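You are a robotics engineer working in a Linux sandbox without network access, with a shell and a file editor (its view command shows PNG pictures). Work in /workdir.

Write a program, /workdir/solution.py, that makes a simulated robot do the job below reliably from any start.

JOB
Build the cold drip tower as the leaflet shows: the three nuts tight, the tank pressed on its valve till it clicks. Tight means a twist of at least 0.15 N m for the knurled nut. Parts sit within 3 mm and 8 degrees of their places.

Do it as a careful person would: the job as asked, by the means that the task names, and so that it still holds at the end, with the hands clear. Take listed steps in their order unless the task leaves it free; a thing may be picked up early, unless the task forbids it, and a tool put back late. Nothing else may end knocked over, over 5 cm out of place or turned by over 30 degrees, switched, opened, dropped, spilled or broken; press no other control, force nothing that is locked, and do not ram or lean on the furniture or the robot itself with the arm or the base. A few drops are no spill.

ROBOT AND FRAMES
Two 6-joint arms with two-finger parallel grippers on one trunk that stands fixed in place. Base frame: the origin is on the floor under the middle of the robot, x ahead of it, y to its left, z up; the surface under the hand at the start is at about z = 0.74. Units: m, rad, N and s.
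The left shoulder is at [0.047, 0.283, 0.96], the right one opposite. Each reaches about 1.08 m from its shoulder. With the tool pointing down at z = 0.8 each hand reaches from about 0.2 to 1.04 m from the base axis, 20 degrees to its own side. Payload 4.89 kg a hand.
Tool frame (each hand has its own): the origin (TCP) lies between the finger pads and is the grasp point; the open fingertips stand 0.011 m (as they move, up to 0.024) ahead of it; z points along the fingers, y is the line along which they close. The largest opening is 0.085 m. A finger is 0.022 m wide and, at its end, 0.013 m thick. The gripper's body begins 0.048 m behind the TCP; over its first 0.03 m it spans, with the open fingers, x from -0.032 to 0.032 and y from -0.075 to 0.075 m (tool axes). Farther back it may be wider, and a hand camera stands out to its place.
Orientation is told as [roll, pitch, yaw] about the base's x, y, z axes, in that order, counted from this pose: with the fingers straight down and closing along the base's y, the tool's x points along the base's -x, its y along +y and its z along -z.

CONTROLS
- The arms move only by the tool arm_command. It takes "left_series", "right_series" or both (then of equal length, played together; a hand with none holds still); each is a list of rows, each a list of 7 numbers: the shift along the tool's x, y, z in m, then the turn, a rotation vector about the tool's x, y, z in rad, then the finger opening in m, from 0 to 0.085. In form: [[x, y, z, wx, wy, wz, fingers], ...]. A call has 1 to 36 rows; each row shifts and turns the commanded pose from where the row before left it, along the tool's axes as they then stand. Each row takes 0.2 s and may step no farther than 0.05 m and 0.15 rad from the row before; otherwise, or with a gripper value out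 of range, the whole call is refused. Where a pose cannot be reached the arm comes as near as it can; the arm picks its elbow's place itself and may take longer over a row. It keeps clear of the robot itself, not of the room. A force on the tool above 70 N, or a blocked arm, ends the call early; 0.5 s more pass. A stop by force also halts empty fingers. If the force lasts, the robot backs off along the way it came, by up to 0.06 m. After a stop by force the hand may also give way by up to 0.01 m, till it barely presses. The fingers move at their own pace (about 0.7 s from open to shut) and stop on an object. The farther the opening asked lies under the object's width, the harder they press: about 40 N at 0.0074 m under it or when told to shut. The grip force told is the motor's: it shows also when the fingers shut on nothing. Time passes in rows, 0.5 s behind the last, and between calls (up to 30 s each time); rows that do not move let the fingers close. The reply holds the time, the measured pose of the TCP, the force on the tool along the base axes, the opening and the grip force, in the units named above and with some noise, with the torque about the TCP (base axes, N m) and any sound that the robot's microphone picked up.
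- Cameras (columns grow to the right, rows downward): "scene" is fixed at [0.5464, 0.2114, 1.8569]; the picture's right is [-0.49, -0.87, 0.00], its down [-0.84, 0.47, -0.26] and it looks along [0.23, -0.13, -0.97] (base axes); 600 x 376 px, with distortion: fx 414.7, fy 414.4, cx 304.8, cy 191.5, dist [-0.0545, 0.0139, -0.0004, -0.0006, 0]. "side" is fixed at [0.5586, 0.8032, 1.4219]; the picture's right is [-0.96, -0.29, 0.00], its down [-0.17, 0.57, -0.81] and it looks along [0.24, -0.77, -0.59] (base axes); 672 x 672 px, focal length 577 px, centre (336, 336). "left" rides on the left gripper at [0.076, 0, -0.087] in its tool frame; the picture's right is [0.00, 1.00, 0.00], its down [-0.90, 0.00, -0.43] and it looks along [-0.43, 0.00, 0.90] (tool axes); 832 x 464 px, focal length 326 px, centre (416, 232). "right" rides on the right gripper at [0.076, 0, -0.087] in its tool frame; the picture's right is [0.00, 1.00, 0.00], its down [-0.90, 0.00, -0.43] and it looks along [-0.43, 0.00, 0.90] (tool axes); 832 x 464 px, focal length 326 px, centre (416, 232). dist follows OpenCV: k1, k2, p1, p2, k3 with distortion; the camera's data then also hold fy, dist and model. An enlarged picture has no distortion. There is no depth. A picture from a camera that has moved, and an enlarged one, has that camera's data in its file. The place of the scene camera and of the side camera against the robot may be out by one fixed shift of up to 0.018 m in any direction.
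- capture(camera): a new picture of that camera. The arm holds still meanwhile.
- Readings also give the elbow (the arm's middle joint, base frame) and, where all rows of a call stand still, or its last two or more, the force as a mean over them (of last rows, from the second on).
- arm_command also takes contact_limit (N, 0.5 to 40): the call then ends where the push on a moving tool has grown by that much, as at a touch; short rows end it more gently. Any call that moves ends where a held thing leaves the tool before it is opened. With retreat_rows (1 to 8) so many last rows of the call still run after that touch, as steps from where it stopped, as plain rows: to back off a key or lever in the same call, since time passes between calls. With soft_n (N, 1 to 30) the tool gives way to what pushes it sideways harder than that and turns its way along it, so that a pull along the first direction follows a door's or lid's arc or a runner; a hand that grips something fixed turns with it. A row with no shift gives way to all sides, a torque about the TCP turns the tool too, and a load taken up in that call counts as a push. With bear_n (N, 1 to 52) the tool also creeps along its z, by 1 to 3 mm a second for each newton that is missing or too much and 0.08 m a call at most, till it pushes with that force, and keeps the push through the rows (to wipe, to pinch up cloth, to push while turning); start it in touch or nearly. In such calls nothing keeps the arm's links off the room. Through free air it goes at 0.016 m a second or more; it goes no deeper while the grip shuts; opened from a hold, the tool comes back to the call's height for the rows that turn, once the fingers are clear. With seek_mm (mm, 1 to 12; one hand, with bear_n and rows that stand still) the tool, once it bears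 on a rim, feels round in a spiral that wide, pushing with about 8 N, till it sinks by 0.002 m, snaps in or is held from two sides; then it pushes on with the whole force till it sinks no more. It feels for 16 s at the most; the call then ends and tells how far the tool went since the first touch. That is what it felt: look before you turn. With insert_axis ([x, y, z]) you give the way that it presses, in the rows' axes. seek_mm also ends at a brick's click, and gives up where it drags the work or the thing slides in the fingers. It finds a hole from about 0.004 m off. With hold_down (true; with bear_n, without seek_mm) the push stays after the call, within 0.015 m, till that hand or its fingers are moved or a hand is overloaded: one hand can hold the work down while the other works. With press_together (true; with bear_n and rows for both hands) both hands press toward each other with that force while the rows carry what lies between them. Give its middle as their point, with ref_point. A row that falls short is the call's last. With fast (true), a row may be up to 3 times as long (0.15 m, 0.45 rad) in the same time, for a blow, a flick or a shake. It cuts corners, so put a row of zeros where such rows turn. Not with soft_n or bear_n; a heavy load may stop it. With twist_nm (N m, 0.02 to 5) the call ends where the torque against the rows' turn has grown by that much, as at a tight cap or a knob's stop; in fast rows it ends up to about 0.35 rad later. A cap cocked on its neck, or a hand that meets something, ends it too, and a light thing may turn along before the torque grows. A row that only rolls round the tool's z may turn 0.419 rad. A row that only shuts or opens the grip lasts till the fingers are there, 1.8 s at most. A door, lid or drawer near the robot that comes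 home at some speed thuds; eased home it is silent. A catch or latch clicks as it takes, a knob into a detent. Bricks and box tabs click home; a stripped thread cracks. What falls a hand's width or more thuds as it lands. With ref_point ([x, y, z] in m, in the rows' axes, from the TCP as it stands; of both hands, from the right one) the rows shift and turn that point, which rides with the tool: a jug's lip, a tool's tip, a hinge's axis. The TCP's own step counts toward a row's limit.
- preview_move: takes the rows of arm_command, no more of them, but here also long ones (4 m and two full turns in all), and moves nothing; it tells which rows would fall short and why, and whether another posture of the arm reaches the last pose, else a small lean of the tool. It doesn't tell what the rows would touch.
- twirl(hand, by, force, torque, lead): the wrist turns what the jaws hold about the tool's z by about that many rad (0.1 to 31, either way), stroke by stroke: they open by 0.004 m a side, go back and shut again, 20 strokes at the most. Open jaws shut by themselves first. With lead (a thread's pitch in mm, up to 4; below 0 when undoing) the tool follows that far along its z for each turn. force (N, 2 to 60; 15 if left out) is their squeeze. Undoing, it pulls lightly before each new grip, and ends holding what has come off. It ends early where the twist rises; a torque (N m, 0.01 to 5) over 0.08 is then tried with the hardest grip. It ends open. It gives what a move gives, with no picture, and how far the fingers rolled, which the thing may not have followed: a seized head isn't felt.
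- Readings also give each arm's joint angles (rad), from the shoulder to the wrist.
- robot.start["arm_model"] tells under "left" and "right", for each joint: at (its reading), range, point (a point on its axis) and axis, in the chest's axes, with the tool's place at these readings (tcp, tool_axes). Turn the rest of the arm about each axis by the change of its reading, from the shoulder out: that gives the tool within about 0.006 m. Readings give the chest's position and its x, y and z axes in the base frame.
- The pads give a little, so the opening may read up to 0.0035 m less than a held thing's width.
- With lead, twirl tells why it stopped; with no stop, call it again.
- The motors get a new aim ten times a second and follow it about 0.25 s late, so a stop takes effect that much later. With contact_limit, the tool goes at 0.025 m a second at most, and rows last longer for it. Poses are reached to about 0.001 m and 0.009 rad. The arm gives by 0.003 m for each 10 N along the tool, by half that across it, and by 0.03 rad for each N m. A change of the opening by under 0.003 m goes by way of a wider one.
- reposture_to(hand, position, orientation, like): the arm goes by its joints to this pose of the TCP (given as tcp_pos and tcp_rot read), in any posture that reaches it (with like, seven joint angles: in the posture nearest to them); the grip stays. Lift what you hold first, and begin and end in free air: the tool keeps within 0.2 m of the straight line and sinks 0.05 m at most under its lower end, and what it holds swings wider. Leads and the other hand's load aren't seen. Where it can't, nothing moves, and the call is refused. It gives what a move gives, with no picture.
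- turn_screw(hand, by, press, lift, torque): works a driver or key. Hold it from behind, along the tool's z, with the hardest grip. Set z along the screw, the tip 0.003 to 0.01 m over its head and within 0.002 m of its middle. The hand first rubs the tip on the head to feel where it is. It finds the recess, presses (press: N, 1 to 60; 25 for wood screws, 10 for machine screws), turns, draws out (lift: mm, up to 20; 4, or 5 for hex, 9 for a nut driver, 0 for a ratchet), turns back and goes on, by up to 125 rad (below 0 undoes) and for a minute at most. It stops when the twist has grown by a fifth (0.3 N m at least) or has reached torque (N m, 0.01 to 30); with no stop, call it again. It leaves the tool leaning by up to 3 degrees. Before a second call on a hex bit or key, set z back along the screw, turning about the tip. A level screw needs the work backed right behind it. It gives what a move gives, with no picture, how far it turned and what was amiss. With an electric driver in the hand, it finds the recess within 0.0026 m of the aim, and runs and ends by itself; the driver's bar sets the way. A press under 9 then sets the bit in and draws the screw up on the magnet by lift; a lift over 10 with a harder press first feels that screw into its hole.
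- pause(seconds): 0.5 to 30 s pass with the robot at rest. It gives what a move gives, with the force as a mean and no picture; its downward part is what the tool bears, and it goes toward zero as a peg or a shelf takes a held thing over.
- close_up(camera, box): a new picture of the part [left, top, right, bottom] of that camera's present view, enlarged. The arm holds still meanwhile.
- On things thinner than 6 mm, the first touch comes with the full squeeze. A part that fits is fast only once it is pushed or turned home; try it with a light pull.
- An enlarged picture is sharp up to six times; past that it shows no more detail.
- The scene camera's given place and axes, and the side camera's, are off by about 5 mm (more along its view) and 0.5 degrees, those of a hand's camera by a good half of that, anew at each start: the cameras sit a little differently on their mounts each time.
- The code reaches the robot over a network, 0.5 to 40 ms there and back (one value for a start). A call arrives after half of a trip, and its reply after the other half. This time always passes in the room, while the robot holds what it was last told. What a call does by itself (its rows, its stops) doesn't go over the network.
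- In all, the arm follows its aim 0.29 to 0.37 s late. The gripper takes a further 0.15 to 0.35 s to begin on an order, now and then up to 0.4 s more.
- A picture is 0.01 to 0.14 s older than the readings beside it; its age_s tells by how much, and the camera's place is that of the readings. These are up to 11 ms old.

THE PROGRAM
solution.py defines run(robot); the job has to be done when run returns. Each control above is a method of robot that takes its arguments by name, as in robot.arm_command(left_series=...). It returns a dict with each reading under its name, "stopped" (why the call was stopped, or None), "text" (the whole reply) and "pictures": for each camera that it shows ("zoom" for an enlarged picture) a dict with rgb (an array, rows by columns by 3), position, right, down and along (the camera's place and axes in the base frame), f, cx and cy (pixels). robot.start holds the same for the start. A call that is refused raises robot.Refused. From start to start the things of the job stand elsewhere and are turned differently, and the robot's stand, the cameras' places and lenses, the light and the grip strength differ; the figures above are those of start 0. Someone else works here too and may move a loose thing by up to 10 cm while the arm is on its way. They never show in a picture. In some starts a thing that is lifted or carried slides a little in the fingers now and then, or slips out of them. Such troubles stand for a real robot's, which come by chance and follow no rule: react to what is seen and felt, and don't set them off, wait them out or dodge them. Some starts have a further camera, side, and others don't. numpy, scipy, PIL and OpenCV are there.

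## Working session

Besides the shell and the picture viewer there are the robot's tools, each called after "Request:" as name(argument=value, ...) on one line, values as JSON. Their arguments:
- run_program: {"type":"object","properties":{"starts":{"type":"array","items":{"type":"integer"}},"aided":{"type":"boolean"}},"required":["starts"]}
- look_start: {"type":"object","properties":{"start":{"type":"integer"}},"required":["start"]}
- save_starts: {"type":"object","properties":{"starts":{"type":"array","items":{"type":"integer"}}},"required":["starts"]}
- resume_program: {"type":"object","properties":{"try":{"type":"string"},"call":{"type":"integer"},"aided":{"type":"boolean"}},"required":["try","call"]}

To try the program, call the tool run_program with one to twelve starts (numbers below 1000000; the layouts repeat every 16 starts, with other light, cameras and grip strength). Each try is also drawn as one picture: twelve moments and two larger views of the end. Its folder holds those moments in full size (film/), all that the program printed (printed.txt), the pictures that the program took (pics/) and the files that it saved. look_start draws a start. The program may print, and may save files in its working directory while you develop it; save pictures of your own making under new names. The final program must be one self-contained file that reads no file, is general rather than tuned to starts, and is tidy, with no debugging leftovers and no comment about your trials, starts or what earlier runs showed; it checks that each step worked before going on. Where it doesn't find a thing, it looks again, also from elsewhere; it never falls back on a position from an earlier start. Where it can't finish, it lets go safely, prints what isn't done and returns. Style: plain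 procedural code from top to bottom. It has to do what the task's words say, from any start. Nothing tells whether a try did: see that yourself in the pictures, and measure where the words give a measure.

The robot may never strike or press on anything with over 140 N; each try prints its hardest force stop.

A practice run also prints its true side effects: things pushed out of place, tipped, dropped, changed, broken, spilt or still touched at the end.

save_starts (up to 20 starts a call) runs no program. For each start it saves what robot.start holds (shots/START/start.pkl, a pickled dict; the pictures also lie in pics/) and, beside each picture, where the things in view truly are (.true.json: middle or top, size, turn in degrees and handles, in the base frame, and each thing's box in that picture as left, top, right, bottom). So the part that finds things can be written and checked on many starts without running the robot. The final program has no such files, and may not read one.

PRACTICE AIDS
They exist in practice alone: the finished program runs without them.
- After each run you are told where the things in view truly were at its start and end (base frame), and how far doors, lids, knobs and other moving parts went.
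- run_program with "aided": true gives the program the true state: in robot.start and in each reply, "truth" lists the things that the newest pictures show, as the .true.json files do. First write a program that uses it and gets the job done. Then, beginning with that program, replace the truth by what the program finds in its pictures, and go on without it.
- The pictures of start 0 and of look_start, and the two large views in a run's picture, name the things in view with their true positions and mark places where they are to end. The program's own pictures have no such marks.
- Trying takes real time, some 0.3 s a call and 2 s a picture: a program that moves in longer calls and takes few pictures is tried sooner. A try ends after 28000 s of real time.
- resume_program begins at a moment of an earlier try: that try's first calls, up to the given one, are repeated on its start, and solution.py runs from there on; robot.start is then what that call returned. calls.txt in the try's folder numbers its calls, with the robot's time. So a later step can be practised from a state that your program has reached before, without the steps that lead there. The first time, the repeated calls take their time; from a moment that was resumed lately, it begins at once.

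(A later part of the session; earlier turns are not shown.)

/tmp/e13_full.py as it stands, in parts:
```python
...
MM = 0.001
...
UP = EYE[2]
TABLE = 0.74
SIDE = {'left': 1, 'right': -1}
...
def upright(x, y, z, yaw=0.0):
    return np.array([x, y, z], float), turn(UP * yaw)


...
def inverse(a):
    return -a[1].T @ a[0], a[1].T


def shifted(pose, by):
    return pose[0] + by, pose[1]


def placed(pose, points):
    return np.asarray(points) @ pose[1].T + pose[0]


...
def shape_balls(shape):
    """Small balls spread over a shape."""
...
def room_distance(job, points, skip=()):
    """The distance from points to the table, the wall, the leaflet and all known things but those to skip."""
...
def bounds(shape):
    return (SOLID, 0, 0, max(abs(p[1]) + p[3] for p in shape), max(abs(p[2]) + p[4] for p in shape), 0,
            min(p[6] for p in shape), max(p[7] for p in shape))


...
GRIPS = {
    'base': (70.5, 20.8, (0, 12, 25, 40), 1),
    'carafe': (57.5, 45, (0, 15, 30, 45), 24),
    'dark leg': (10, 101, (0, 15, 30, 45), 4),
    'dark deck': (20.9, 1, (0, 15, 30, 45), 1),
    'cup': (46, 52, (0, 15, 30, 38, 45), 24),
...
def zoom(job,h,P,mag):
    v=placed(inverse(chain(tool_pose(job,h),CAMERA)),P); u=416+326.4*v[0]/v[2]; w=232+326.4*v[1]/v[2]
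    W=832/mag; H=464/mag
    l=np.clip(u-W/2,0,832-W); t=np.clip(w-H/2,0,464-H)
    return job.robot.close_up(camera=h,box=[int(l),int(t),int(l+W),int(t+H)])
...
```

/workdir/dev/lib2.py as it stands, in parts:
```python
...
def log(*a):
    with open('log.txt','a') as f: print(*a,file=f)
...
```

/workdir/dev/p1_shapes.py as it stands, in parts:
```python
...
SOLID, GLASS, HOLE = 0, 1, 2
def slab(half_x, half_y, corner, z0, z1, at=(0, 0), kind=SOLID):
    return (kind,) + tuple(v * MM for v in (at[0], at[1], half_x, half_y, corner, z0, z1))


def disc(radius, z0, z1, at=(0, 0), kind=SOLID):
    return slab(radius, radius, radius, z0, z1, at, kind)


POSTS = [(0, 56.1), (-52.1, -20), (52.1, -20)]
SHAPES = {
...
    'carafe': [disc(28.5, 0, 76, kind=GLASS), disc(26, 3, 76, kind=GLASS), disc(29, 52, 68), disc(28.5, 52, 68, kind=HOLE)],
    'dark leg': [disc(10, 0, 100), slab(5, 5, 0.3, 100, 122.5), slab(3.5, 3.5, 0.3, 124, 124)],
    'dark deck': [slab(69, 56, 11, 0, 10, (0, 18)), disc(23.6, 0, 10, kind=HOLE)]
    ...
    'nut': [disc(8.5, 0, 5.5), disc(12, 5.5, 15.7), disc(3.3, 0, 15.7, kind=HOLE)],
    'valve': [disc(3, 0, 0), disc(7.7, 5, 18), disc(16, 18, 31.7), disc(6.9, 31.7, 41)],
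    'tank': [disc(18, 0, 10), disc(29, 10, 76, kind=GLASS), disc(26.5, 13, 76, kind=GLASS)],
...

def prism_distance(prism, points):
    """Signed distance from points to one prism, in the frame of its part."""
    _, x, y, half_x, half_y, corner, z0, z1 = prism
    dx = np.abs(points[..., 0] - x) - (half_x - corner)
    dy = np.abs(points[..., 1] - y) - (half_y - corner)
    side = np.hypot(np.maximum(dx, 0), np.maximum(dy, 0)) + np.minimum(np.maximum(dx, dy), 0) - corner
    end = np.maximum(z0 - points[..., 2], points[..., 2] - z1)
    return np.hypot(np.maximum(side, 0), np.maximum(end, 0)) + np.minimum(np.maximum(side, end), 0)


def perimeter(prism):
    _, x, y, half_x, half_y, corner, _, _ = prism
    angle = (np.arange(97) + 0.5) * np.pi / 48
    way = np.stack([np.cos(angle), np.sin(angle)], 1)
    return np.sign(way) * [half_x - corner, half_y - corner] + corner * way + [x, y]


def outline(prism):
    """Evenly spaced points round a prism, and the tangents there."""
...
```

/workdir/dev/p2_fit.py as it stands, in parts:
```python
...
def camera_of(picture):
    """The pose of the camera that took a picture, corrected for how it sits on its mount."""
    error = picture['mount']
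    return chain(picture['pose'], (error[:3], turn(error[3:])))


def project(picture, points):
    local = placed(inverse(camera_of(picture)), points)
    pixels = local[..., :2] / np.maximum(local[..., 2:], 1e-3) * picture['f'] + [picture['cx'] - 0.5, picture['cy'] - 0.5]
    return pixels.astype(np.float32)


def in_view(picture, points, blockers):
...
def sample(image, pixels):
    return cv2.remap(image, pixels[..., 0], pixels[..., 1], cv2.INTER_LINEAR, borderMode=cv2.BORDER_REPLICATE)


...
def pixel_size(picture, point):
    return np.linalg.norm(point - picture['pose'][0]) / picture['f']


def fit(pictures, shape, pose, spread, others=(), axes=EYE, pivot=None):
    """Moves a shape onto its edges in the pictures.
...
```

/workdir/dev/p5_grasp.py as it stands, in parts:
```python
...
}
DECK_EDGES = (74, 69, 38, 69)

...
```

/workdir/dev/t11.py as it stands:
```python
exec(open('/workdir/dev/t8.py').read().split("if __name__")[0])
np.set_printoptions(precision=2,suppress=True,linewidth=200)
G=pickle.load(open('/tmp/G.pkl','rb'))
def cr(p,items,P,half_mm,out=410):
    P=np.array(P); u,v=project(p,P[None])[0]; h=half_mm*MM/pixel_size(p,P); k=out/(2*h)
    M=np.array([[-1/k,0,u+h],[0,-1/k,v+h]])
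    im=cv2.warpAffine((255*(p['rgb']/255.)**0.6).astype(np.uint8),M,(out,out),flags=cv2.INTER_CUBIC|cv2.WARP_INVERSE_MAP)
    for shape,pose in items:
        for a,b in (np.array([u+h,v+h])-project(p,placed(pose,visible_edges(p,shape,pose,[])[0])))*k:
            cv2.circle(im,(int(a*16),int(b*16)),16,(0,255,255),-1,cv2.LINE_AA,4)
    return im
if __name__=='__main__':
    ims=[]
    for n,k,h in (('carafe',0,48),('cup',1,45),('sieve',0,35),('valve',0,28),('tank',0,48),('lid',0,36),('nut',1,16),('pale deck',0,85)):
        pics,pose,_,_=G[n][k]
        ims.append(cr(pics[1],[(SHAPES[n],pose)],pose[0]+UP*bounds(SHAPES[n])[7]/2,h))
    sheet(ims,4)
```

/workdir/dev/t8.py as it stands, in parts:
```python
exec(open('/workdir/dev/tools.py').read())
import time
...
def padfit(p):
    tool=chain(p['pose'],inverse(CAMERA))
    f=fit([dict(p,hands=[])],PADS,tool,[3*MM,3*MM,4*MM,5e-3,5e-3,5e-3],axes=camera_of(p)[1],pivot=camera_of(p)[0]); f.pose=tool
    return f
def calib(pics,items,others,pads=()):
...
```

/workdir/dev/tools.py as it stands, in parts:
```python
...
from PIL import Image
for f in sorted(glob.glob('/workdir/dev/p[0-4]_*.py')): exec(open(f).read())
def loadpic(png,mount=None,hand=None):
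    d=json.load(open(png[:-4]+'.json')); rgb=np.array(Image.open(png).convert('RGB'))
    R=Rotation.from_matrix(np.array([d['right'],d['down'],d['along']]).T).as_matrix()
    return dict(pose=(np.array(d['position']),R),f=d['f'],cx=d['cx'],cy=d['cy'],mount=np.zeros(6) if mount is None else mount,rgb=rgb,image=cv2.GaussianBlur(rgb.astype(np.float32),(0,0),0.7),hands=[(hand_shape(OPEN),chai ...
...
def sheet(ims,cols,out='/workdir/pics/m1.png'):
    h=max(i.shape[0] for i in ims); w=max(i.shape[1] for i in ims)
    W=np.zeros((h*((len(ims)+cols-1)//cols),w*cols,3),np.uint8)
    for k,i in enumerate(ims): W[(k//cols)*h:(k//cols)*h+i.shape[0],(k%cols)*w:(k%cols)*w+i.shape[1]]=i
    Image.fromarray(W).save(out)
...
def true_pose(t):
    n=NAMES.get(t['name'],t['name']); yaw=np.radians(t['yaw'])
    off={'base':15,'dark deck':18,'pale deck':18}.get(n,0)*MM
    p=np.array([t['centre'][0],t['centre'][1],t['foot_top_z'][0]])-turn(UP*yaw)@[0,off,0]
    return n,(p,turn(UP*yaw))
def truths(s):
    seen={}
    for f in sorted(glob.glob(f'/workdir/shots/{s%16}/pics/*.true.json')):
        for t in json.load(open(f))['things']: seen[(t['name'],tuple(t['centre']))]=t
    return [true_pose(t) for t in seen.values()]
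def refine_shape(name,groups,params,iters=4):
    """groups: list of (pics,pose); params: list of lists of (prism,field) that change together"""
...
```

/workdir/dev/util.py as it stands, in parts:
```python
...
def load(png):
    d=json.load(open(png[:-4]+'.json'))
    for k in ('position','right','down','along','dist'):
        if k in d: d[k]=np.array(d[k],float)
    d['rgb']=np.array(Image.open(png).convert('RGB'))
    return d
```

View /workdir/pics/m1.png

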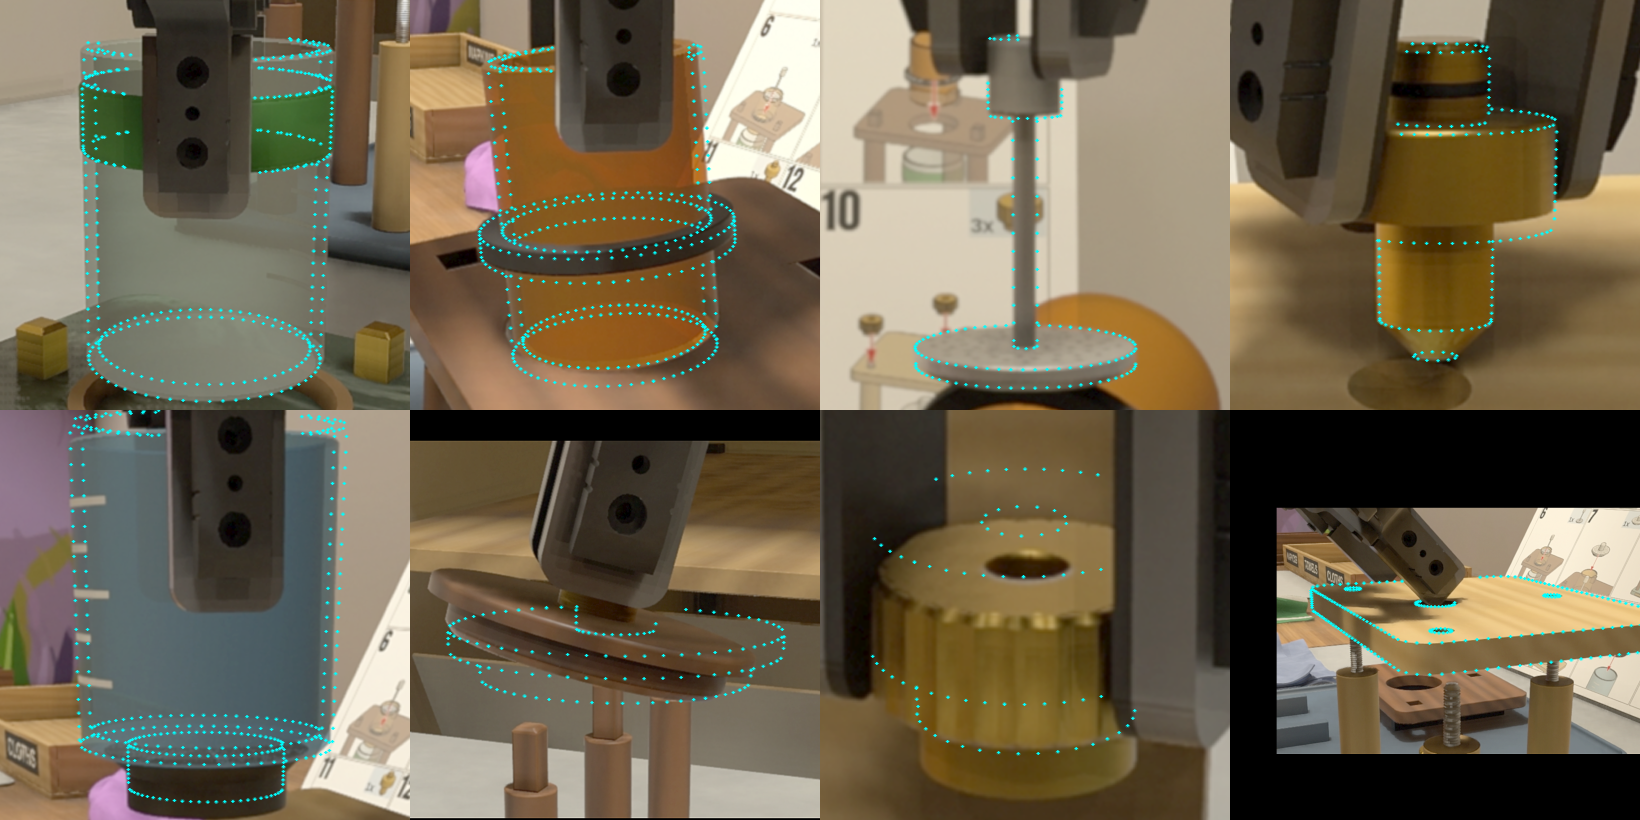

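```bash
cd /workdir; sed -i "s/disc(7.7, 5, 18), disc(16, 18, 31.7)/disc(7.7, 5, 20.5), disc(16, 20.5, 32)/; s/disc(6.9, 31.7, 41)/disc(6.9, 32, 41.5)/" dev/p1_shapes.py
cat > dev/t12.py <<'E'
exec(open('/workdir/dev/t11.py').read().split("if __name__=='__main__':\n    ims")[0])
H={}
run='/workdir/runs/004_start0'
m,_=calib([],[],[],[padfit(loadpic(f'{run}/pics/000_{n}.png')) for n in SIDE])
T=truths(0)+[('nut',upright(0.7024,0.0579,0.74)),('nut',upright(0.6176,0.1946,0.74)),('tank',upright(0.6873,-0.1169,0.74))]
others=[(SHAPES[n],p) for n,p in T]
calls=open(run+'/calls.txt').read()
for f in sorted(glob.glob(run+'/pics/*zoom.png')):
    d=json.load(open(f[:-4]+'.json')); k=int(os.path.basename(f)[:3])
    p=loadpic(f); p['hands']=[]
    for n,pose in T:
        if n in('base',): continue
        uv=project(p,placed(pose,shape_balls(SHAPES[n])[:,:3]))
        if (uv>0).all() and (uv<[832,464]).all() and pixel_size(p,pose[0])<0.45*MM:
            p['mount']=m[:6] if p['pose'][0][1]>0 else m[6:]
            q=fit([p],SHAPES[n],pose,[2*MM,2*MM,1*MM,0,0,0.02*(n in('dark deck','pale deck','dark leg'))],[o for o in others if o[1] is not pose])
            H.setdefault(n,[]).append(([p],q.pose,[],q.quality))
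for n in G:
    for pics,pose,oth,q in G[n]:
        if q<0.8:
            tool=pics[0]['hands'][pics[0]['hand']=='right'][1]
            f=fit(pics,SHAPES[n],pose,[2*MM,0.5*MM,4*MM,0.01,0.02 if 'deck' in n else 0.1,0.01],oth,tool[1],tool[0]); pose,q=f.pose,f.quality
        H.setdefault(n,[]).append((pics,pose,oth,q))
for n in H: print(n,[round(float(g[3]),2) for g in H[n]])
pickle.dump(H,open('/tmp/H.pkl','wb'))
E
python3 dev/t12.py; cat > dev/t13.py <<'E'
exec(open('/workdir/dev/t11.py').read().split("if __name__=='__main__':\n    ims")[0])
H=pickle.load(open('/tmp/H.pkl','rb'))
P={'carafe':[[(0,'r')],[(1,'r')],[(2,'r')],[(2,'z0'),(3,'z0')],[(2,'z1'),(3,'z1')],[(0,'z1'),(1,'z1')],[(1,'z0')]],
'cup':[[(0,'r'),(3,'r')],[(1,'r')],[(2,'r')],[(2,'z0'),(3,'z0')],[(2,'z1'),(3,'z1')],[(1,'z0')],[(0,'z0')]],
'sieve':[[(0,'r')],[(1,'r')],[(2,'r')],[(0,'z1'),(1,'z0')],[(1,'z1'),(2,'z0')],[(2,'z1')]],
'plate':[[(0,'r')],[(1,'r')],[(2,'r')],[(0,'z1'),(1,'z0')],[(1,'z1'),(2,'z0')]],
'lid':[[(0,'r')],[(1,'r')],[(2,'r')],[(0,'z1'),(1,'z0')],[(1,'z1'),(2,'z0')],[(2,'z1')]],
'nut':[[(0,'r')],[(1,'r')],[(2,'r')],[(0,'z1'),(1,'z0')],[(1,'z1'),(2,'z1')]],
'valve':[[(0,'r')],[(1,'r')],[(2,'r')],[(3,'r')],[(1,'z0')],[(1,'z1'),(2,'z0')],[(2,'z1'),(3,'z0')],[(3,'z1')]],
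'tank':[[(0,'r')],[(1,'r')],[(2,'r')],[(0,'z1'),(1,'z0')],[(2,'z0')],[(1,'z1'),(2,'z1')]],
'dark leg':[[(0,'r')],[(1,'r')],[(2,'r')],[(0,'z1'),(1,'z0')],[(1,'z1')],[(2,'z0'),(2,'z1')]],
'pale leg':[[(0,'r')],[(1,'r')],[(2,'r')],[(0,'z1'),(1,'z0')],[(1,'z1')],[(2,'z0'),(2,'z1')]],
'dark deck':[[(0,'r')],[(0,'y')],[(0,'z0'),(1,'z0')],[(1,'r')],[(k,'r') for k in (2,3,4)],[(2,'y')],[(3,'y'),(4,'y')],[(3,'x'),(4,'x')]],
'pale deck':[[(0,'r')],[(0,'y')],[(0,'z0'),(1,'z0')],[(1,'r')],[(k,'r') for k in (2,3,4)],[(2,'y')],[(3,'y'),(4,'y')],[(3,'x'),(4,'x')]]}
ims=[]
for n in P:
    if n not in H: continue
    best=max(g[3] for g in H[n]); gs=[g for g in H[n] if g[3]>0.75*best][:8]
    shape,poses=refine_shape(n,[g[:2] for g in gs],P[n],5)
    if n in('carafe','cup','plate','lid','nut','valve','tank','sieve'):
        for k in (0,-1): ims.append(cr(gs[k][0][-1],[(shape,poses[k])],poses[k][0]+UP*bounds(shape)[7]/2,max(bounds(shape)[7]*0.68,bounds(shape)[3]*1.2)*1000,330))
sheet(ims,4)
E
python3 dev/t13.py | grep -v "^    2 .* 0.2  *0\. .*xx"
```

```text
dark deck [0.66, 0.9, 0.71, 0.68, 0.83, 0.83]
nut [0.88, 0.88, 0.7, 0.73, 0.69]
pale deck [0.96, 0.86, 0.71, 0.68]
plate [0.67]
sieve [0.83, 0.78, 0.68]
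valve [0.71, 0.84, 0.63]
lid [0.73, 0.45]
tank [0.49, 0.43]
dark leg [0.93, 0.97, 0.95, 0.95, 0.98, 0.96, 0.91, 0.97, 0.94, 0.88, 0.81, 0.84, 0.89, 0.94, 0.94, 0.89, 0.89, 0.9]
carafe [0.53, 0.46, 0.36, 0.5]
cup [0.38, 0.69]
pale leg [0.95, 0.97, 0.95, 0.96, 0.94, 0.98, 0.8, 0.88, 0.71]
carafe pose [0.77 0.07 0.78]
    1 [ 0.    0.   29.14 29.14 29.14  0.   75.34]
    1 [ 0.    0.   26.1  26.1  26.1   2.57 75.34]
    0 [ 0.    0.   29.05 29.05 29.05 51.46 67.45]
    2 [ 0.    0.   28.5  28.5  28.5  51.46 67.45]
cup pose [0.78 0.07 0.88]
    1 [ 0.    0.   22.91 22.91 22.91  0.99 66.  ]
    1 [ 0.    0.   20.17 20.17 20.17  3.67 66.  ]
    0 [ 0.    0.   28.03 28.03 28.03 24.65 29.7 ]
    2 [ 0.    0.   22.91 22.91 22.91 24.65 29.7 ]
sieve pose [ 0.7  -0.    0.74]
    0 [ 0.    0.   18.8  18.8  18.8   0.    3.15]
    0 [ 0.    0.    1.96  1.96  1.96  3.15 41.62]
    0 [ 0.    0.    5.93  5.93  5.93 41.62 53.4 ]
plate pose [0.64 0.09 0.74]
    0 [ 0.    0.   18.7  18.7  18.7   0.    5.66]
    0 [ 0.    0.   24.65 24.65 24.65  5.66  8.33]
    0 [ 0.    0.    6.89  6.89  6.89  8.33 22.  ]
lid pose [ 0.68 -0.27  0.74]
    0 [ 0.    0.   23.58 23.58 23.58  0.    5.83]
    0 [ 0.    0.   29.65 29.65 29.65  5.83  8.74]
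    0 [ 0.    0.    6.83  6.83  6.83  8.74 22.45]
nut pose [0.83 0.21 0.74]
    0 [0.   0.   8.19 8.19 8.19 0.   5.75]
    0 [ 0.    0.   12.04 12.04 12.04  5.75 16.22]
    2 [ 0.    0.    3.67  3.67  3.67  0.   16.22]
valve pose [ 0.93 -0.46  0.74]
    0 [0.   0.   1.99 1.99 1.99 0.   0.  ]
    0 [ 0.    0.    7.71  7.71  7.71  5.1  20.32]
    0 [ 0.    0.   15.84 15.84 15.84 20.32 31.77]
    0 [ 0.    0.    6.87  6.87  6.87 31.77 41.32]
tank pose [ 0.69 -0.11  0.74]
    0 [ 0.    0.   18.25 18.25 18.25  0.   10.78]
    1 [ 0.    0.   29.06 29.06 29.06 10.78 76.64]
    1 [ 0.    0.   26.53 26.53 26.53 13.82 76.64]
dark leg pose [ 0.91 -0.18  0.74]
    0 [  0.     0.     9.96   9.96   9.96   0.   100.41]
    0 [  0.     0.     5.02   5.02   0.3  100.41 123.  ]
    0 [  0.     0.     3.72   3.72   0.3  124.34 124.34]
pale leg pose [0.83 0.08 0.77]
    0 [ 0.    0.    9.98  9.98  9.98  0.   85.11]
    0 [  0.     0.     2.88   2.88   2.88  85.11 105.63]
    0 [  0.     0.     2.04   2.04   2.04 107.2  107.2 ]
dark deck pose [0.86 0.33 0.76]
    0 [ 0.   17.08 69.31 56.31 11.31  0.11 10.  ]
    2 [ 0.    0.   23.59 23.59 23.59  0.11 10.  ]
    2 [ 0.   56.26  5.51  5.51  0.2   0.   10.  ]
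    2 [-52.29 -19.93   5.51   5.51   0.2    0.    10.  ]
    2 [ 52.29 -19.93   5.51   5.51   0.2    0.    10.  ]
pale deck pose [0.71 0.33 0.76]
    0 [ 0.   17.12 69.76 56.76 11.76  0.08 10.  ]
    2 [ 0.    0.    8.35  8.35  8.35  0.08 10.  ]
    2 [ 0.   56.15  3.84  3.84  3.84  0.   10.  ]
    2 [-52.51 -20.1    3.84   3.84   3.84   0.    10.  ]
    2 [ 52.51 -20.1    3.84   3.84   3.84   0.    10.  ]
```

View /workdir/pics/m1.png

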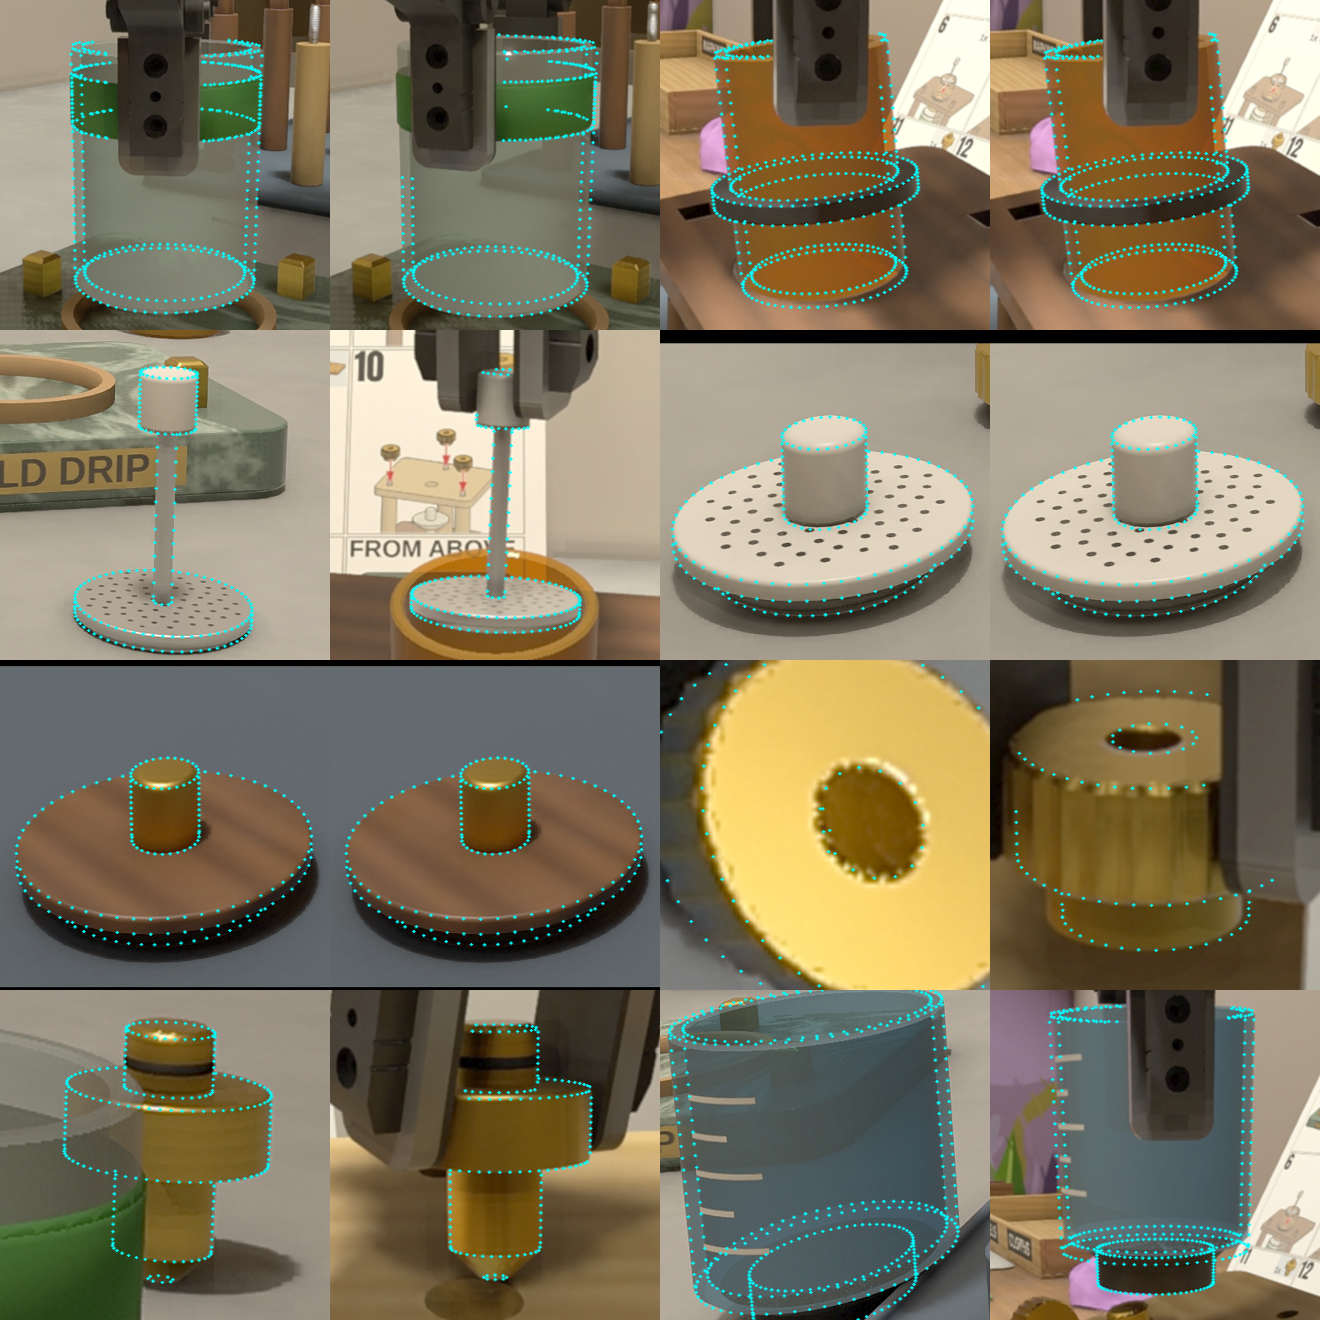

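```bash
cd /workdir; python3 - <<'E'
s=open('dev/p1_shapes.py').read()
i=s.index("POSTS = "); j=s.index("def prism_distance")
s=s[:i]+'''POSTS = [(0, 56.1), (-52.2, -20), (52.2, -20)]
SHAPES = {
    'base': [slab(75, 67.5, 14, 2, 20, (0, 15.5)), disc(35.1, 20, 26.2), disc(30.9, 20, 26.2, kind=HOLE)]
    + [slab(4.9, 4.9, 0.3, 20, 32.6, at) for at in POSTS] + [slab(3.5, 3.5, 0.3, 34, 34, at) for at in POSTS],
    'carafe': [disc(29, 0, 76, kind=GLASS), disc(26, 76, 76, kind=HOLE), disc(29.1, 52, 68), disc(28.5, 52, 68, kind=HOLE)],
    'dark leg': [disc(10, 0, 100), slab(5, 5, 0.3, 100, 122.6), slab(3.7, 3.7, 0.3, 124, 124)],
    'dark deck': [slab(69, 56, 11, 0, 10, (0, 17.1)), disc(23.55, 0, 10, kind=HOLE)]
    + [slab(5.5, 5.5, 0.2, 0, 10, at, HOLE) for at in POSTS],
    'cup': [disc(22.9, 0.5, 66, kind=GLASS), disc(20.2, 66, 66, kind=HOLE), disc(28, 24.3, 29.3), disc(22.9, 24.3, 29.3, kind=HOLE)],
    'sieve': [disc(18.8, 0, 3.1), disc(2, 3.1, 41.7), disc(6, 41.7, 53.5)],
    'plate': [disc(18.8, 0, 5.6), disc(24.6, 5.6, 8.4), disc(6.9, 8.4, 22.2)],
    'pale leg': [disc(10, 0, 85), disc(2.9, 85, 105.5), disc(2, 107, 107)],
    'pale deck': [slab(69, 56, 11, 0, 10, (0, 17.1)), disc(8.3, 0, 10, kind=HOLE)]
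    + [disc(3.8, 0, 10, at, HOLE) for at in POSTS],
    'nut': [disc(8.3, 0, 5.8), disc(12, 5.8, 16), disc(3.6, 16, 16, kind=HOLE)],
    'valve': [disc(2, 0, 0), disc(7.7, 5, 20.4), disc(15.9, 20.4, 31.8), disc(6.9, 31.8, 41.4)],
    'tank': [disc(18.1, 0, 10.5), disc(29, 10.5, 76.5, kind=GLASS), disc(26.5, 76.5, 76.5, kind=HOLE)],
    'lid': [disc(24, 0, 5.8), disc(29.7, 5.8, 8.7), disc(6.9, 8.7, 22.5)],
}


'''+s[j:]
open('dev/p1_shapes.py','w').write(s)
for f in ('dev/tools.py','dev/lib2.py'):
    s=open(f).read().replace("{'base':15,'dark deck':18,'pale deck':18}","{'base':15.5,'dark deck':17.1,'pale deck':17.1}"); open(f,'w').write(s)
E
sed -i 's/DECK_EDGES = (74, 69, 38, 69)/DECK_EDGES = (73.1, 69, 38.9, 69)/' dev/p5_grasp.py
cat > dev/t14.py <<'E'
exec(open('/workdir/dev/t8.py').read().split("if __name__")[0])
np.set_printoptions(precision=2,suppress=True,linewidth=200)
cal=pickle.load(open('/workdir/dev/cal2.pkl','rb'))
def survey(s):
    run=glob.glob(f'/workdir/runs/00[67]_start{s}')[0]
    return [loadpic(f'{run}/pics/{n}.png',cal[s][0][6*('right' in n):6*('right' in n)+6]) for n in ('002_left','003_right','005_left','006_right')]
def feat(rgb):
    l=np.log(rgb+6); return np.stack([l[...,0]-l[...,1],l[...,2]-l[...,1],l[...,1]],-1)
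def ring(r,z,n=8): return [(r*np.cos(a),r*np.sin(a),z) for a in np.arange(n)*2*np.pi/n]
PTS={'base':[(x,y,20) for x in (-62,-40,40,62) for y in (-40,10,40,70)],'carafe':ring(28,60),'dark leg':[(0,0,z) for z in (15,40,65,90)],'pale leg':[(0,0,z) for z in (15,35,55,75)],
'dark deck':[(x,y,10) for x in (-58,-35,35,58) for y in (0,30,62)],'pale deck':[(x,y,10) for x in (-58,-35,35,58) for y in (0,30,62)],'cup':ring(8,50,4),'sieve':ring(11,3),'plate':ring(17,8),'nut':ring(7,12),'valve':ring(9,27),'tank':ring(10,50,4),'lid':ring(20,8)}
if __name__=='__main__':
  S={};W=[]
  for s in range(16):
    T=truths(s); others=[(SHAPES[n],p) for n,p in T]
    g=np.stack(np.meshgrid(np.arange(0.62,1.2,0.02),np.arange(-0.56,0.5,0.02),[0.74]),-1).reshape(-1,3); g=g[(g[:,0]<1.0)|(g[:,1]<0.05)]
    for p in survey(s):
        v=feat(sample(p['image'],project(p,g[in_view(p,g,p['hands'])])[None])[0]); w=np.median(v[v[:,2]>np.percentile(v[:,2],60)],0); W.append(w)
        d=v-w; S.setdefault('tray',[]).append(d[(d[:,1]>0.12)&(d[:,2]<-0.3)]); S.setdefault('table',[]).append(d[(np.abs(d[:,1])<0.1)&(np.abs(d[:,0])<0.1)])
        for n,pose in T:
            P=placed(pose,np.array(PTS[n])*MM); ok=in_view(p,P,p['hands']+[o for o in others if o[1] is not pose])
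            if ok.any(): S.setdefault(n,[]).append(feat(sample(p['image'],project(p,P[ok])[None])[0])-w)
  W=np.array(W); print('white',W.mean(0),W.std(0),np.std(W[0::4]-W[2::4],0),np.std(W[1::4]-W[3::4],0))
  for n,v in S.items():
    v=np.vstack(v); print(f'{n:10s}',len(v),*[np.percentile(v[:,k],[5,25,50,75,95]) for k in range(3)])
E
python3 dev/t14.py; for s in $(seq 0 15); do python3 - <<E
exec(open('/workdir/dev/tools.py').read())
from collections import Counter
c=Counter(n for n,p in truths($s)); print($s,{n:k-c[n] for n,k in dict({n:1 for n in SHAPES},**{'nut':3,'dark leg':3,'pale leg':3}).items() if c[n]!=k},end='; ')
E
done
```

```text
white [ 0.07 -0.16  4.99] [0.02 0.02 0.11] [0.   0.   0.05] [0.   0.01 0.12]
tray       11569 [-0.2  -0.17 -0.14 -0.12 -0.09] [0.14 0.16 0.17 0.19 0.21] [-1.11 -0.66 -0.53 -0.45 -0.38]
table      33932 [-0.02 -0.    0.    0.01  0.05] [-0.06 -0.01 -0.    0.    0.02] [-1.46 -0.13 -0.04  0.02  0.09]
base       893 [-0.22 -0.19 -0.17 -0.14  0.08] [-0.21 -0.13 -0.11 -0.09 -0.08] [-0.5  -0.39 -0.23 -0.06  0.06]
dark leg   614 [0.29 0.39 0.41 0.43 0.45] [-0.44 -0.39 -0.36 -0.29 -0.19] [-1.64 -1.41 -1.29 -1.18 -0.85]
pale leg   572 [0.21 0.24 0.26 0.27 0.29] [-0.58 -0.53 -0.5  -0.47 -0.41] [-0.93 -0.71 -0.57 -0.45 -0.04]
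dark deck  457 [0.25 0.31 0.36 0.38 0.41] [-0.37 -0.3  -0.27 -0.21 -0.14] [-1.17 -0.8  -0.7  -0.62 -0.45]
pale deck  224 [0.19 0.21 0.22 0.24 0.26] [-0.52 -0.46 -0.42 -0.38 -0.35] [-0.8  -0.36 -0.21  0.04  0.14]
cup        188 [0.07 0.44 0.53 0.59 0.63] [-1.4  -1.28 -1.11 -0.88 -0.1 ] [-1.93 -1.27 -1.07 -0.92 -0.67]
sieve      289 [-0.05 -0.    0.01  0.03  0.07] [-0.07 -0.    0.01  0.03  0.08] [-1.07 -0.47 -0.21  0.16  0.41]
plate      318 [-0.05 -0.    0.01  0.01  0.02] [-0.02 -0.01 -0.    0.    0.03] [0.16 0.31 0.36 0.39 0.45]
nut        408 [0.07 0.21 0.24 0.27 0.31] [-1.08 -0.96 -0.89 -0.8  -0.09] [-1.57 -0.63 -0.43 -0.28  0.07]
carafe     276 [-0.7  -0.57 -0.12 -0.06  0.03] [-0.88 -0.75 -0.17 -0.1  -0.02] [-1.45 -0.82 -0.65 -0.53 -0.41]
valve      295 [0.05 0.13 0.23 0.29 0.36] [-1.34 -1.08 -0.9  -0.65 -0.07] [-1.51 -0.97 -0.5  -0.04  0.3 ]
lid        218 [0.21 0.3  0.36 0.4  0.47] [-0.53 -0.38 -0.29 -0.2  -0.09] [-1.89 -1.08 -0.83 -0.69 -0.44]
0 {'nut': 2, 'tank': 1}; 1 {'nut': 2, 'tank': 1}; 2 {'nut': 2, 'tank': 1}; 3 {'nut': 2, 'tank': 1}; 4 {'nut': 2, 'tank': 1}; 5 {'nut': 2, 'tank': 1}; 6 {'nut': 2, 'tank': 1}; 7 {'nut': 2, 'tank': 1}; 8 {'nut': 2, 'tank': 1}; 9 {'nut': 2, 'tank': 1}; 10 {'nut': 2, 'tank': 1}; 11 {'nut': 2, 'tank': 1}; 12 {'nut': 2, 'tank': 1}; 13 {'nut': 2, 'tank': 1}; 14 {'nut': 2, 'tank': 1}; 15 {'nut': 2, 'tank': 1}; 
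```

```bash
cd /workdir; cat > dev/p4b_find.py <<'E'
# ---------------------------------------------------------------- finding the parts

# the prisms of a part that show its colour, and that colour against the table's: log red/green, log blue/green, log brightness
COLOURS = {
    'base': ([0], (-0.17, -0.11, -0.25)),
    'dark deck': ([0], (0.35, -0.27, -0.7)),
    'pale deck': ([0], (0.22, -0.42, -0.2)),
    'dark leg': ([0], (0.4, -0.35, -1.3)),
    'pale leg': ([0], (0.26, -0.5, -0.55)),
    'cup': ([0], (0.53, -1.1, -1.05)),
    'carafe': ([2], (-0.6, -0.8, -0.7)),
    'tank': ([1], (-0.33, 0.22, -0.75)),
    'lid': ([1], (0.36, -0.29, -0.85)),
    'valve': ([2, 3], (0.23, -0.95, -0.5)),
    'nut': ([1], (0.24, -0.9, -0.45)),
    'plate': ([1], (0, 0, 0.4)),
    'sieve': ([0, 2], (0, 0, -0.1)),
}
TRAY_COLOUR = (-0.14, 0.17, -0.55)
CELL = 0.004
GRID = np.stack(np.meshgrid(np.arange(0.58, 1.2, CELL), np.arange(-0.62, 0.62, CELL), TABLE, indexing='ij'), -1)[:, :, 0]


def log_colours(rgb):
    red, green, blue = np.moveaxis(np.log(rgb + 6), -1, 0)
    return np.stack([red - green, blue - green, green], -1)


def table_colour(pictures):
    """The colour that a camera gives the table, which is the brightest large thing in its wide pictures."""
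    points = GRID[:100:4, ::4].reshape(-1, 3)
    colours = np.vstack([log_colours(sample(p['image'], project(p, points[in_view(p, points, [])])[None])[0]) for p in pictures])
    return np.median(colours[colours[:, 2] > np.percentile(colours[:, 2], 60)], 0)


def likeness(job, picture, colour, brightness_spread=0.8):
    """How well each pixel matches a colour, from 0 to 1."""
    if 'colours' not in picture:
        picture['colours'] = log_colours(picture['image']) - job.white[picture['hand']]
    spread = 0.045 + 0.16 * np.hypot(colour[0], colour[1])
    off = (picture['colours'] - np.float32(colour)) / np.float32([spread, spread, brightness_spread])
    return np.exp(-0.5 * (off ** 2).sum(2))


def roughness(picture):
    light = np.log(picture['image'][..., 1] + 10)
    return np.clip(cv2.GaussianBlur(np.abs(light - cv2.GaussianBlur(light, (0, 0), 2)), (0, 0), 1.5) / 0.03, 0, 1)


def uncovered(picture, blockers):
    """1 for the pixels on which none of the blockers shows, else 0."""
    mask = np.ones(picture['image'].shape[:2], np.uint8)
    for shape, pose in blockers + picture['hands']:
        for prism in shape:
            points = placed(pose, [(x, y, z) for x, y in perimeter(prism)[::4] for z in prism[6:]])
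            points = points[placed(inverse(camera_of(picture)), points)[:, 2] > 0.02]
            if prism[0] != HOLE and len(points) > 2:
                cv2.fillConvexPoly(mask, cv2.convexHull(project(picture, points).astype(np.int32)), 0)
    return cv2.erode(mask, np.ones((5, 5), np.uint8)).astype(np.float32)


def mean_over_views(pictures, maps, masks, points):
    """For each row of points: the mean of the maps at its uncovered pixels, and in how many pictures' worth it is uncovered."""
    total, count = 0, 0
    for picture, values, mask in zip(pictures, maps, masks):
        pixels = project(picture, points)
        both = np.vstack([cv2.remap(np.dstack([values * mask, mask]), part[..., 0], part[..., 1], cv2.INTER_LINEAR)
                          for part in np.array_split(pixels, 1 + len(pixels) // 30000)]).mean(1)
        total, count = total + both[:, 0], count + both[:, 1]
    return total / (count + 0.25), count


def blockers_of(job, but=()):
    return [(thing.shape, thing.pose) for thing in job.things if thing.pose is not None and all(thing is not other for other in but)]


def resting_poses(name):
    """The poses in which a part can stand on the table or on a tray, relative to its spot on the table."""
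    yaws = np.radians(np.arange(0, 360, 12)) if GRIPS[name][3] == 1 else [0]
    return [upright(0, 0, z, yaw) for z in ((0.003, 0.021) if 'deck' in name else (0.002,)) for yaw in yaws]


def candidates(job, pictures, thing, rests, spots):
    """The poses in which the part's colour points fall best on its colour, with their scores, the best first."""
    prisms, colour = COLOURS[thing.name]
    points = []
    for prism in (thing.shape[k] for k in prisms):
        rim = outline(prism)[0]
        rim = rim[np.linspace(0, len(rim), 24 // len(prisms), endpoint=False).astype(int)] - prism[1:3]
        inset = 1 if thing.name == 'carafe' else max(0.7, 1 - 0.006 / prism[3])
        points.append(np.column_stack([rim * inset + prism[1:3], np.resize(np.linspace(*prism[6:], 7)[1:6], len(rim))]))
    points = np.vstack(points)
    maps = [likeness(job, picture, colour, 0.2 if thing.name == 'plate' else 0.8) for picture in pictures]
    if thing.name == 'sieve':
        maps = [values * roughness(picture) for values, picture in zip(maps, pictures)]
    masks = [uncovered(picture, blockers_of(job, [thing])) for picture in pictures]
    middle, reach = points.mean(0), np.ptp(points[:, :2], axis=0).max() / 2
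    around = np.vstack([placed(rest, points - middle * [1, 1, 0])[k % 3::3] for k, rest in enumerate(rests[::1 + len(rests) // 3])])
    rough = mean_over_views(pictures, maps, masks, spots[:, None] + around)[0]
    spots = spots[np.argsort(-rough)[:600]]
    rests = [shifted(rest, -(rest[1] @ middle) * [1, 1, 0]) for rest in rests]
    scores = np.array([mean_over_views(pictures, maps, masks, spots[:, None] + placed(rest, points))[0] for rest in rests])
    found = []
    for k, spot in zip(*np.unravel_index(np.argsort(-scores, axis=None)[:3000], scores.shape)):
        if len(found) < 8 and scores[k, spot] > 0.15 and all(
                np.linalg.norm(spots[spot] - spots[other]) > max(reach, 0.015) or np.trace(rests[k][1].T @ rests[j][1]) < 2.4
                for j, other in found):
            found.append((k, spot))
    return [(scores[k, spot], shifted(rests[k], spots[spot])) for k, spot in found]


def find(job, pictures, thing, near=None):
    """The best fit of a part anywhere on the table, or within reach of a point, or None."""
    spots = GRID.reshape(-1, 3)
    spots = spots[room_distance(job, spots + 0.015 * UP, [thing]) > 0.004]
    if near is not None:
        spots = spots[np.linalg.norm((spots - near)[:, :2], axis=1) < 0.2]
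    best, others = None, blockers_of(job, [thing])
    spread = [3 * MM, 3 * MM, 2.5 * MM, 0.02, 0.02, 0.07 * (GRIPS[thing.name][3] == 1)]
    for score, pose in candidates(job, pictures, thing, resting_poses(thing.name), spots):
        if best is None or score > 0.8 * best.score:
            found = fit(pictures, thing.shape, pose, spread, others)
            found.score = score
            if found.quality > 0.3 and (best is None or found.quality * score > best.quality * best.score):
                best = found
    return best


E
sed -i 's#p\[0-4\]_\*.py#p[0-5]*_*.py#' dev/tools.py
cat > dev/t15.py <<'E'
exec(open('/workdir/dev/t14.py').read().split("if __name__=='__main__':\n  S=")[0])
COUNT={'nut':3,'dark leg':3,'pale leg':3}
def mkjob(pics):
    job=SimpleNamespace(things=[SimpleNamespace(name=n,shape=SHAPES[n],pose=None,hand=None) for n in COLOURS for k in range(COUNT.get(n,1))])
    job.white={h:table_colour([p for p in pics if p['hand']==h]).astype(np.float32) for h in SIDE}
    return job
if __name__=='__main__':
  out={}
  for s in map(int,sys.argv[1:]):
    pics=survey(s); job=mkjob(pics); T=truths(s); row=[]; t0=time.process_time()
    for t in job.things:
        f=find(job,pics,t)
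        if f is None: row.append(t.name+' NONE'); continue
        t.pose=f.pose; c=[p for n,p in T if n==t.name]
        e=min([np.linalg.norm(p[0]-f.pose[0]) for p in c]+[1])*1000
        row.append('%s %.0f/%.0f%s'%(''.join(w[0] for w in t.name.split()) if ' ' in t.name else t.name[:4],f.score*100,f.quality*100,'' if e<2.5 else ('(%.0f)'%e if e<20 else '?')))
    print(s,'%.0fs'%(time.process_time()-t0),*row); out[s]=[(t.name,t.pose) for t in job.things]
    pickle.dump(out[s],open(f'/tmp/found{s}.pkl','wb'))
E
export OMP_NUM_THREADS=1; (python3 dev/t15.py 0 1 2 3 4 5 6 7 > /tmp/a.txt &  python3 dev/t15.py 8 9 10 11 12 13 14 15 > /tmp/b.txt; wait); cat /tmp/a.txt /tmp/b.txt
```

```text
0 23s base 73/96 dd 70/96 pd 70/98 dl 69/88 dl 62/94 dl 57/94 pl 78/98 pl 78/97 pl 76/96 cup 53/76(3) carafe NONE tank 65/71? lid 32/93(5) valv 40/63 nut 75/89? nut 58/90 nut 34/94? plat 84/96 siev 69/97
1 26s base 68/95 dd 62/97(3) pd 63/94(3) dl 61/93(3) dl 58/91(3) dl 60/87(3) pl 75/97(3) pl 72/99(3) pl 74/95(3) cup 29/58(3) cara 23/86(3) tank 63/70? lid 64/96 valv 52/60 nut 46/99? nut 51/85(6) nut 44/90? plat 81/96(4) siev 64/45?
2 28s base 74/92 dd 73/96 pd 73/97 dl 69/90(4) dl 63/94(3) dl 56/90(3) pl 77/96(3) pl 73/99(3) pl 74/97(3) cup 57/83(5) carafe NONE tank 71/70? lid 52/99(3) valv 50/96 nut 73/89? nut 75/85 nut 36/63? plat 83/96 siev 64/96(3)
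3 34s base 70/93 dd 71/97(3) pd 68/97 dl 69/89(3) dl 65/93(3) dl 58/90(3) pl 77/97(3) pl 76/98(3) pl 74/97(3) cup 60/82(4) carafe NONE tank 68/73? lid 28/41? valv 57/93 nut 69/84 nut 64/90? nut 73/59? plat 78/96(3) siev 61/96
4 30s base 71/95 dd 62/96(3) pd 62/97(3) dl 63/94(3) dl 63/93(3) dl 60/92(3) pl 82/98(3) pl 75/97(3) pl 75/96(3) cup 57/82(4) cara 20/86(3) tank 75/64? lid 17/90 valv 54/96 nut 57/90? nut 67/62 nut 43/90? plat 80/94(3) siev 69/43?
5 27s base 68/93(3) dd 72/96(4) pd 70/97(3) dl 71/89(3) dl 65/93(3) dl 60/91(3) pl 75/97 pl 74/96 pl 72/94(3) cup 56/83(3) carafe NONE tank 53/71? lid 46/100(3) valv 53/94(3) nut 73/79? nut 73/73 nut 41/97? plat 84/92(3) siev 65/88(3)
6 31s base 73/92 dd 68/97 pd 67/96(3) dl 69/91 dl 65/93 dl 60/91 pl 77/97 pl 77/97 pl 73/97 cup 41/88 carafe NONE tank 78/57? lid 27/99(3) valv 43/94 nut 73/86? nut 69/90 nut 59/83? plat 84/92 siev 56/98
7 32s base 74/92 dd 63/87 pd 60/81(7) dl 63/93 dl 66/87 dl 60/93 pl 79/98 pl 77/89 pl 76/61? cup 48/64 cara 17/96 tank 79/65? lid 59/98 valv 36/100(4) nut 76/86 nut 41/94? nut 38/93? plat 69/97(3) siev 54/95
8 21s base 70/96 dd 65/87 pd 59/88(7) dl 63/94 dl 65/83 dl 58/92 pl 77/96(3) pl 75/59? pl 75/54? cup 42/87 cara 24/84(4) tank 77/50? lid 71/99 valv 62/94 nut 78/89 nut 76/88? nut 66/100? plat 77/95 siev 67/94(3)
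9 23s base 70/97 dd 69/97 pd 66/98 dl 69/89 dl 64/93 dl 60/92 pl 78/96 pl 77/97 pl 74/98(3) cup 47/73 cara 29/85(3) tank 47/61? lid 60/93 valv 52/84 nut 68/85? nut 66/87 nut 62/91? plat 59/93(3) siev 66/91(3)
10 27s base 73/78 dd 70/97(3) pd 71/98(8) dl 67/92 dl 63/93 dl 57/89 pl 76/97 pl 75/97 pl 75/96 cup 60/84 cara 18/87 tank 66/68? lid 42/100(3) valv 34/78 nut 74/91 nut 78/81? nut 43/93? plat 83/96 siev 62/45?
11 33s base 70/93 dd 64/88(3) pd 61/83(7) dl 62/93(3) dl 59/92(3) dl 63/80(3) pl 78/56? pl 76/96(3) pl 77/56? cup 25/85 cara 18/94(3) tank 77/53? lid 58/100 valv 57/87 nut 78/87? nut 53/91(5) nut 36/93? plate NONE siev 52/75?
12 32s base 70/89 dd 71/93(3) pd 71/99 dl 70/84 dl 64/90 dl 59/89 pl 76/99(3) pl 78/96 pl 74/95 cup 39/87(3) cara 31/77(3) tank 71/64? lid 52/96(3) valv 58/63 nut 75/80? nut 72/81? nut 74/72 plat 76/94 siev 52/64(6)
13 32s base 72/95 dd 70/96(3) pd 70/98(3) dl 69/93 dl 66/95 dl 62/91 pl 78/100 pl 74/99 pl 75/97 cup 48/87 cara 24/82(5) tank 26/69? lid 71/85 valv 28/90 nut 78/88 nut 72/89? nut 75/79? plat 68/88(3) siev 56/60?
14 32s base 72/94 dd 72/96 pd 71/98 dl 63/92 dl 64/89(3) dl 54/90 pl 75/99 pl 73/96 pl 71/98(3) cup 46/67 cara 19/89 tank 51/61? lid 54/96 valv 30/88 nut 68/90 nut 49/79? nut 33/94? plat 68/92 siev 55/94
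15 34s base 73/94 dd 66/97 pd 68/97 dl 64/93 dl 63/90 dl 59/91 pl 76/97 pl 73/99(3) pl 73/97 cup 24/84? cara 22/53(3) tank 75/71? lid 56/98 valv 62/60? nut 77/90 nut 72/83? nut 68/85? plat 78/98 siev 55/48?
```

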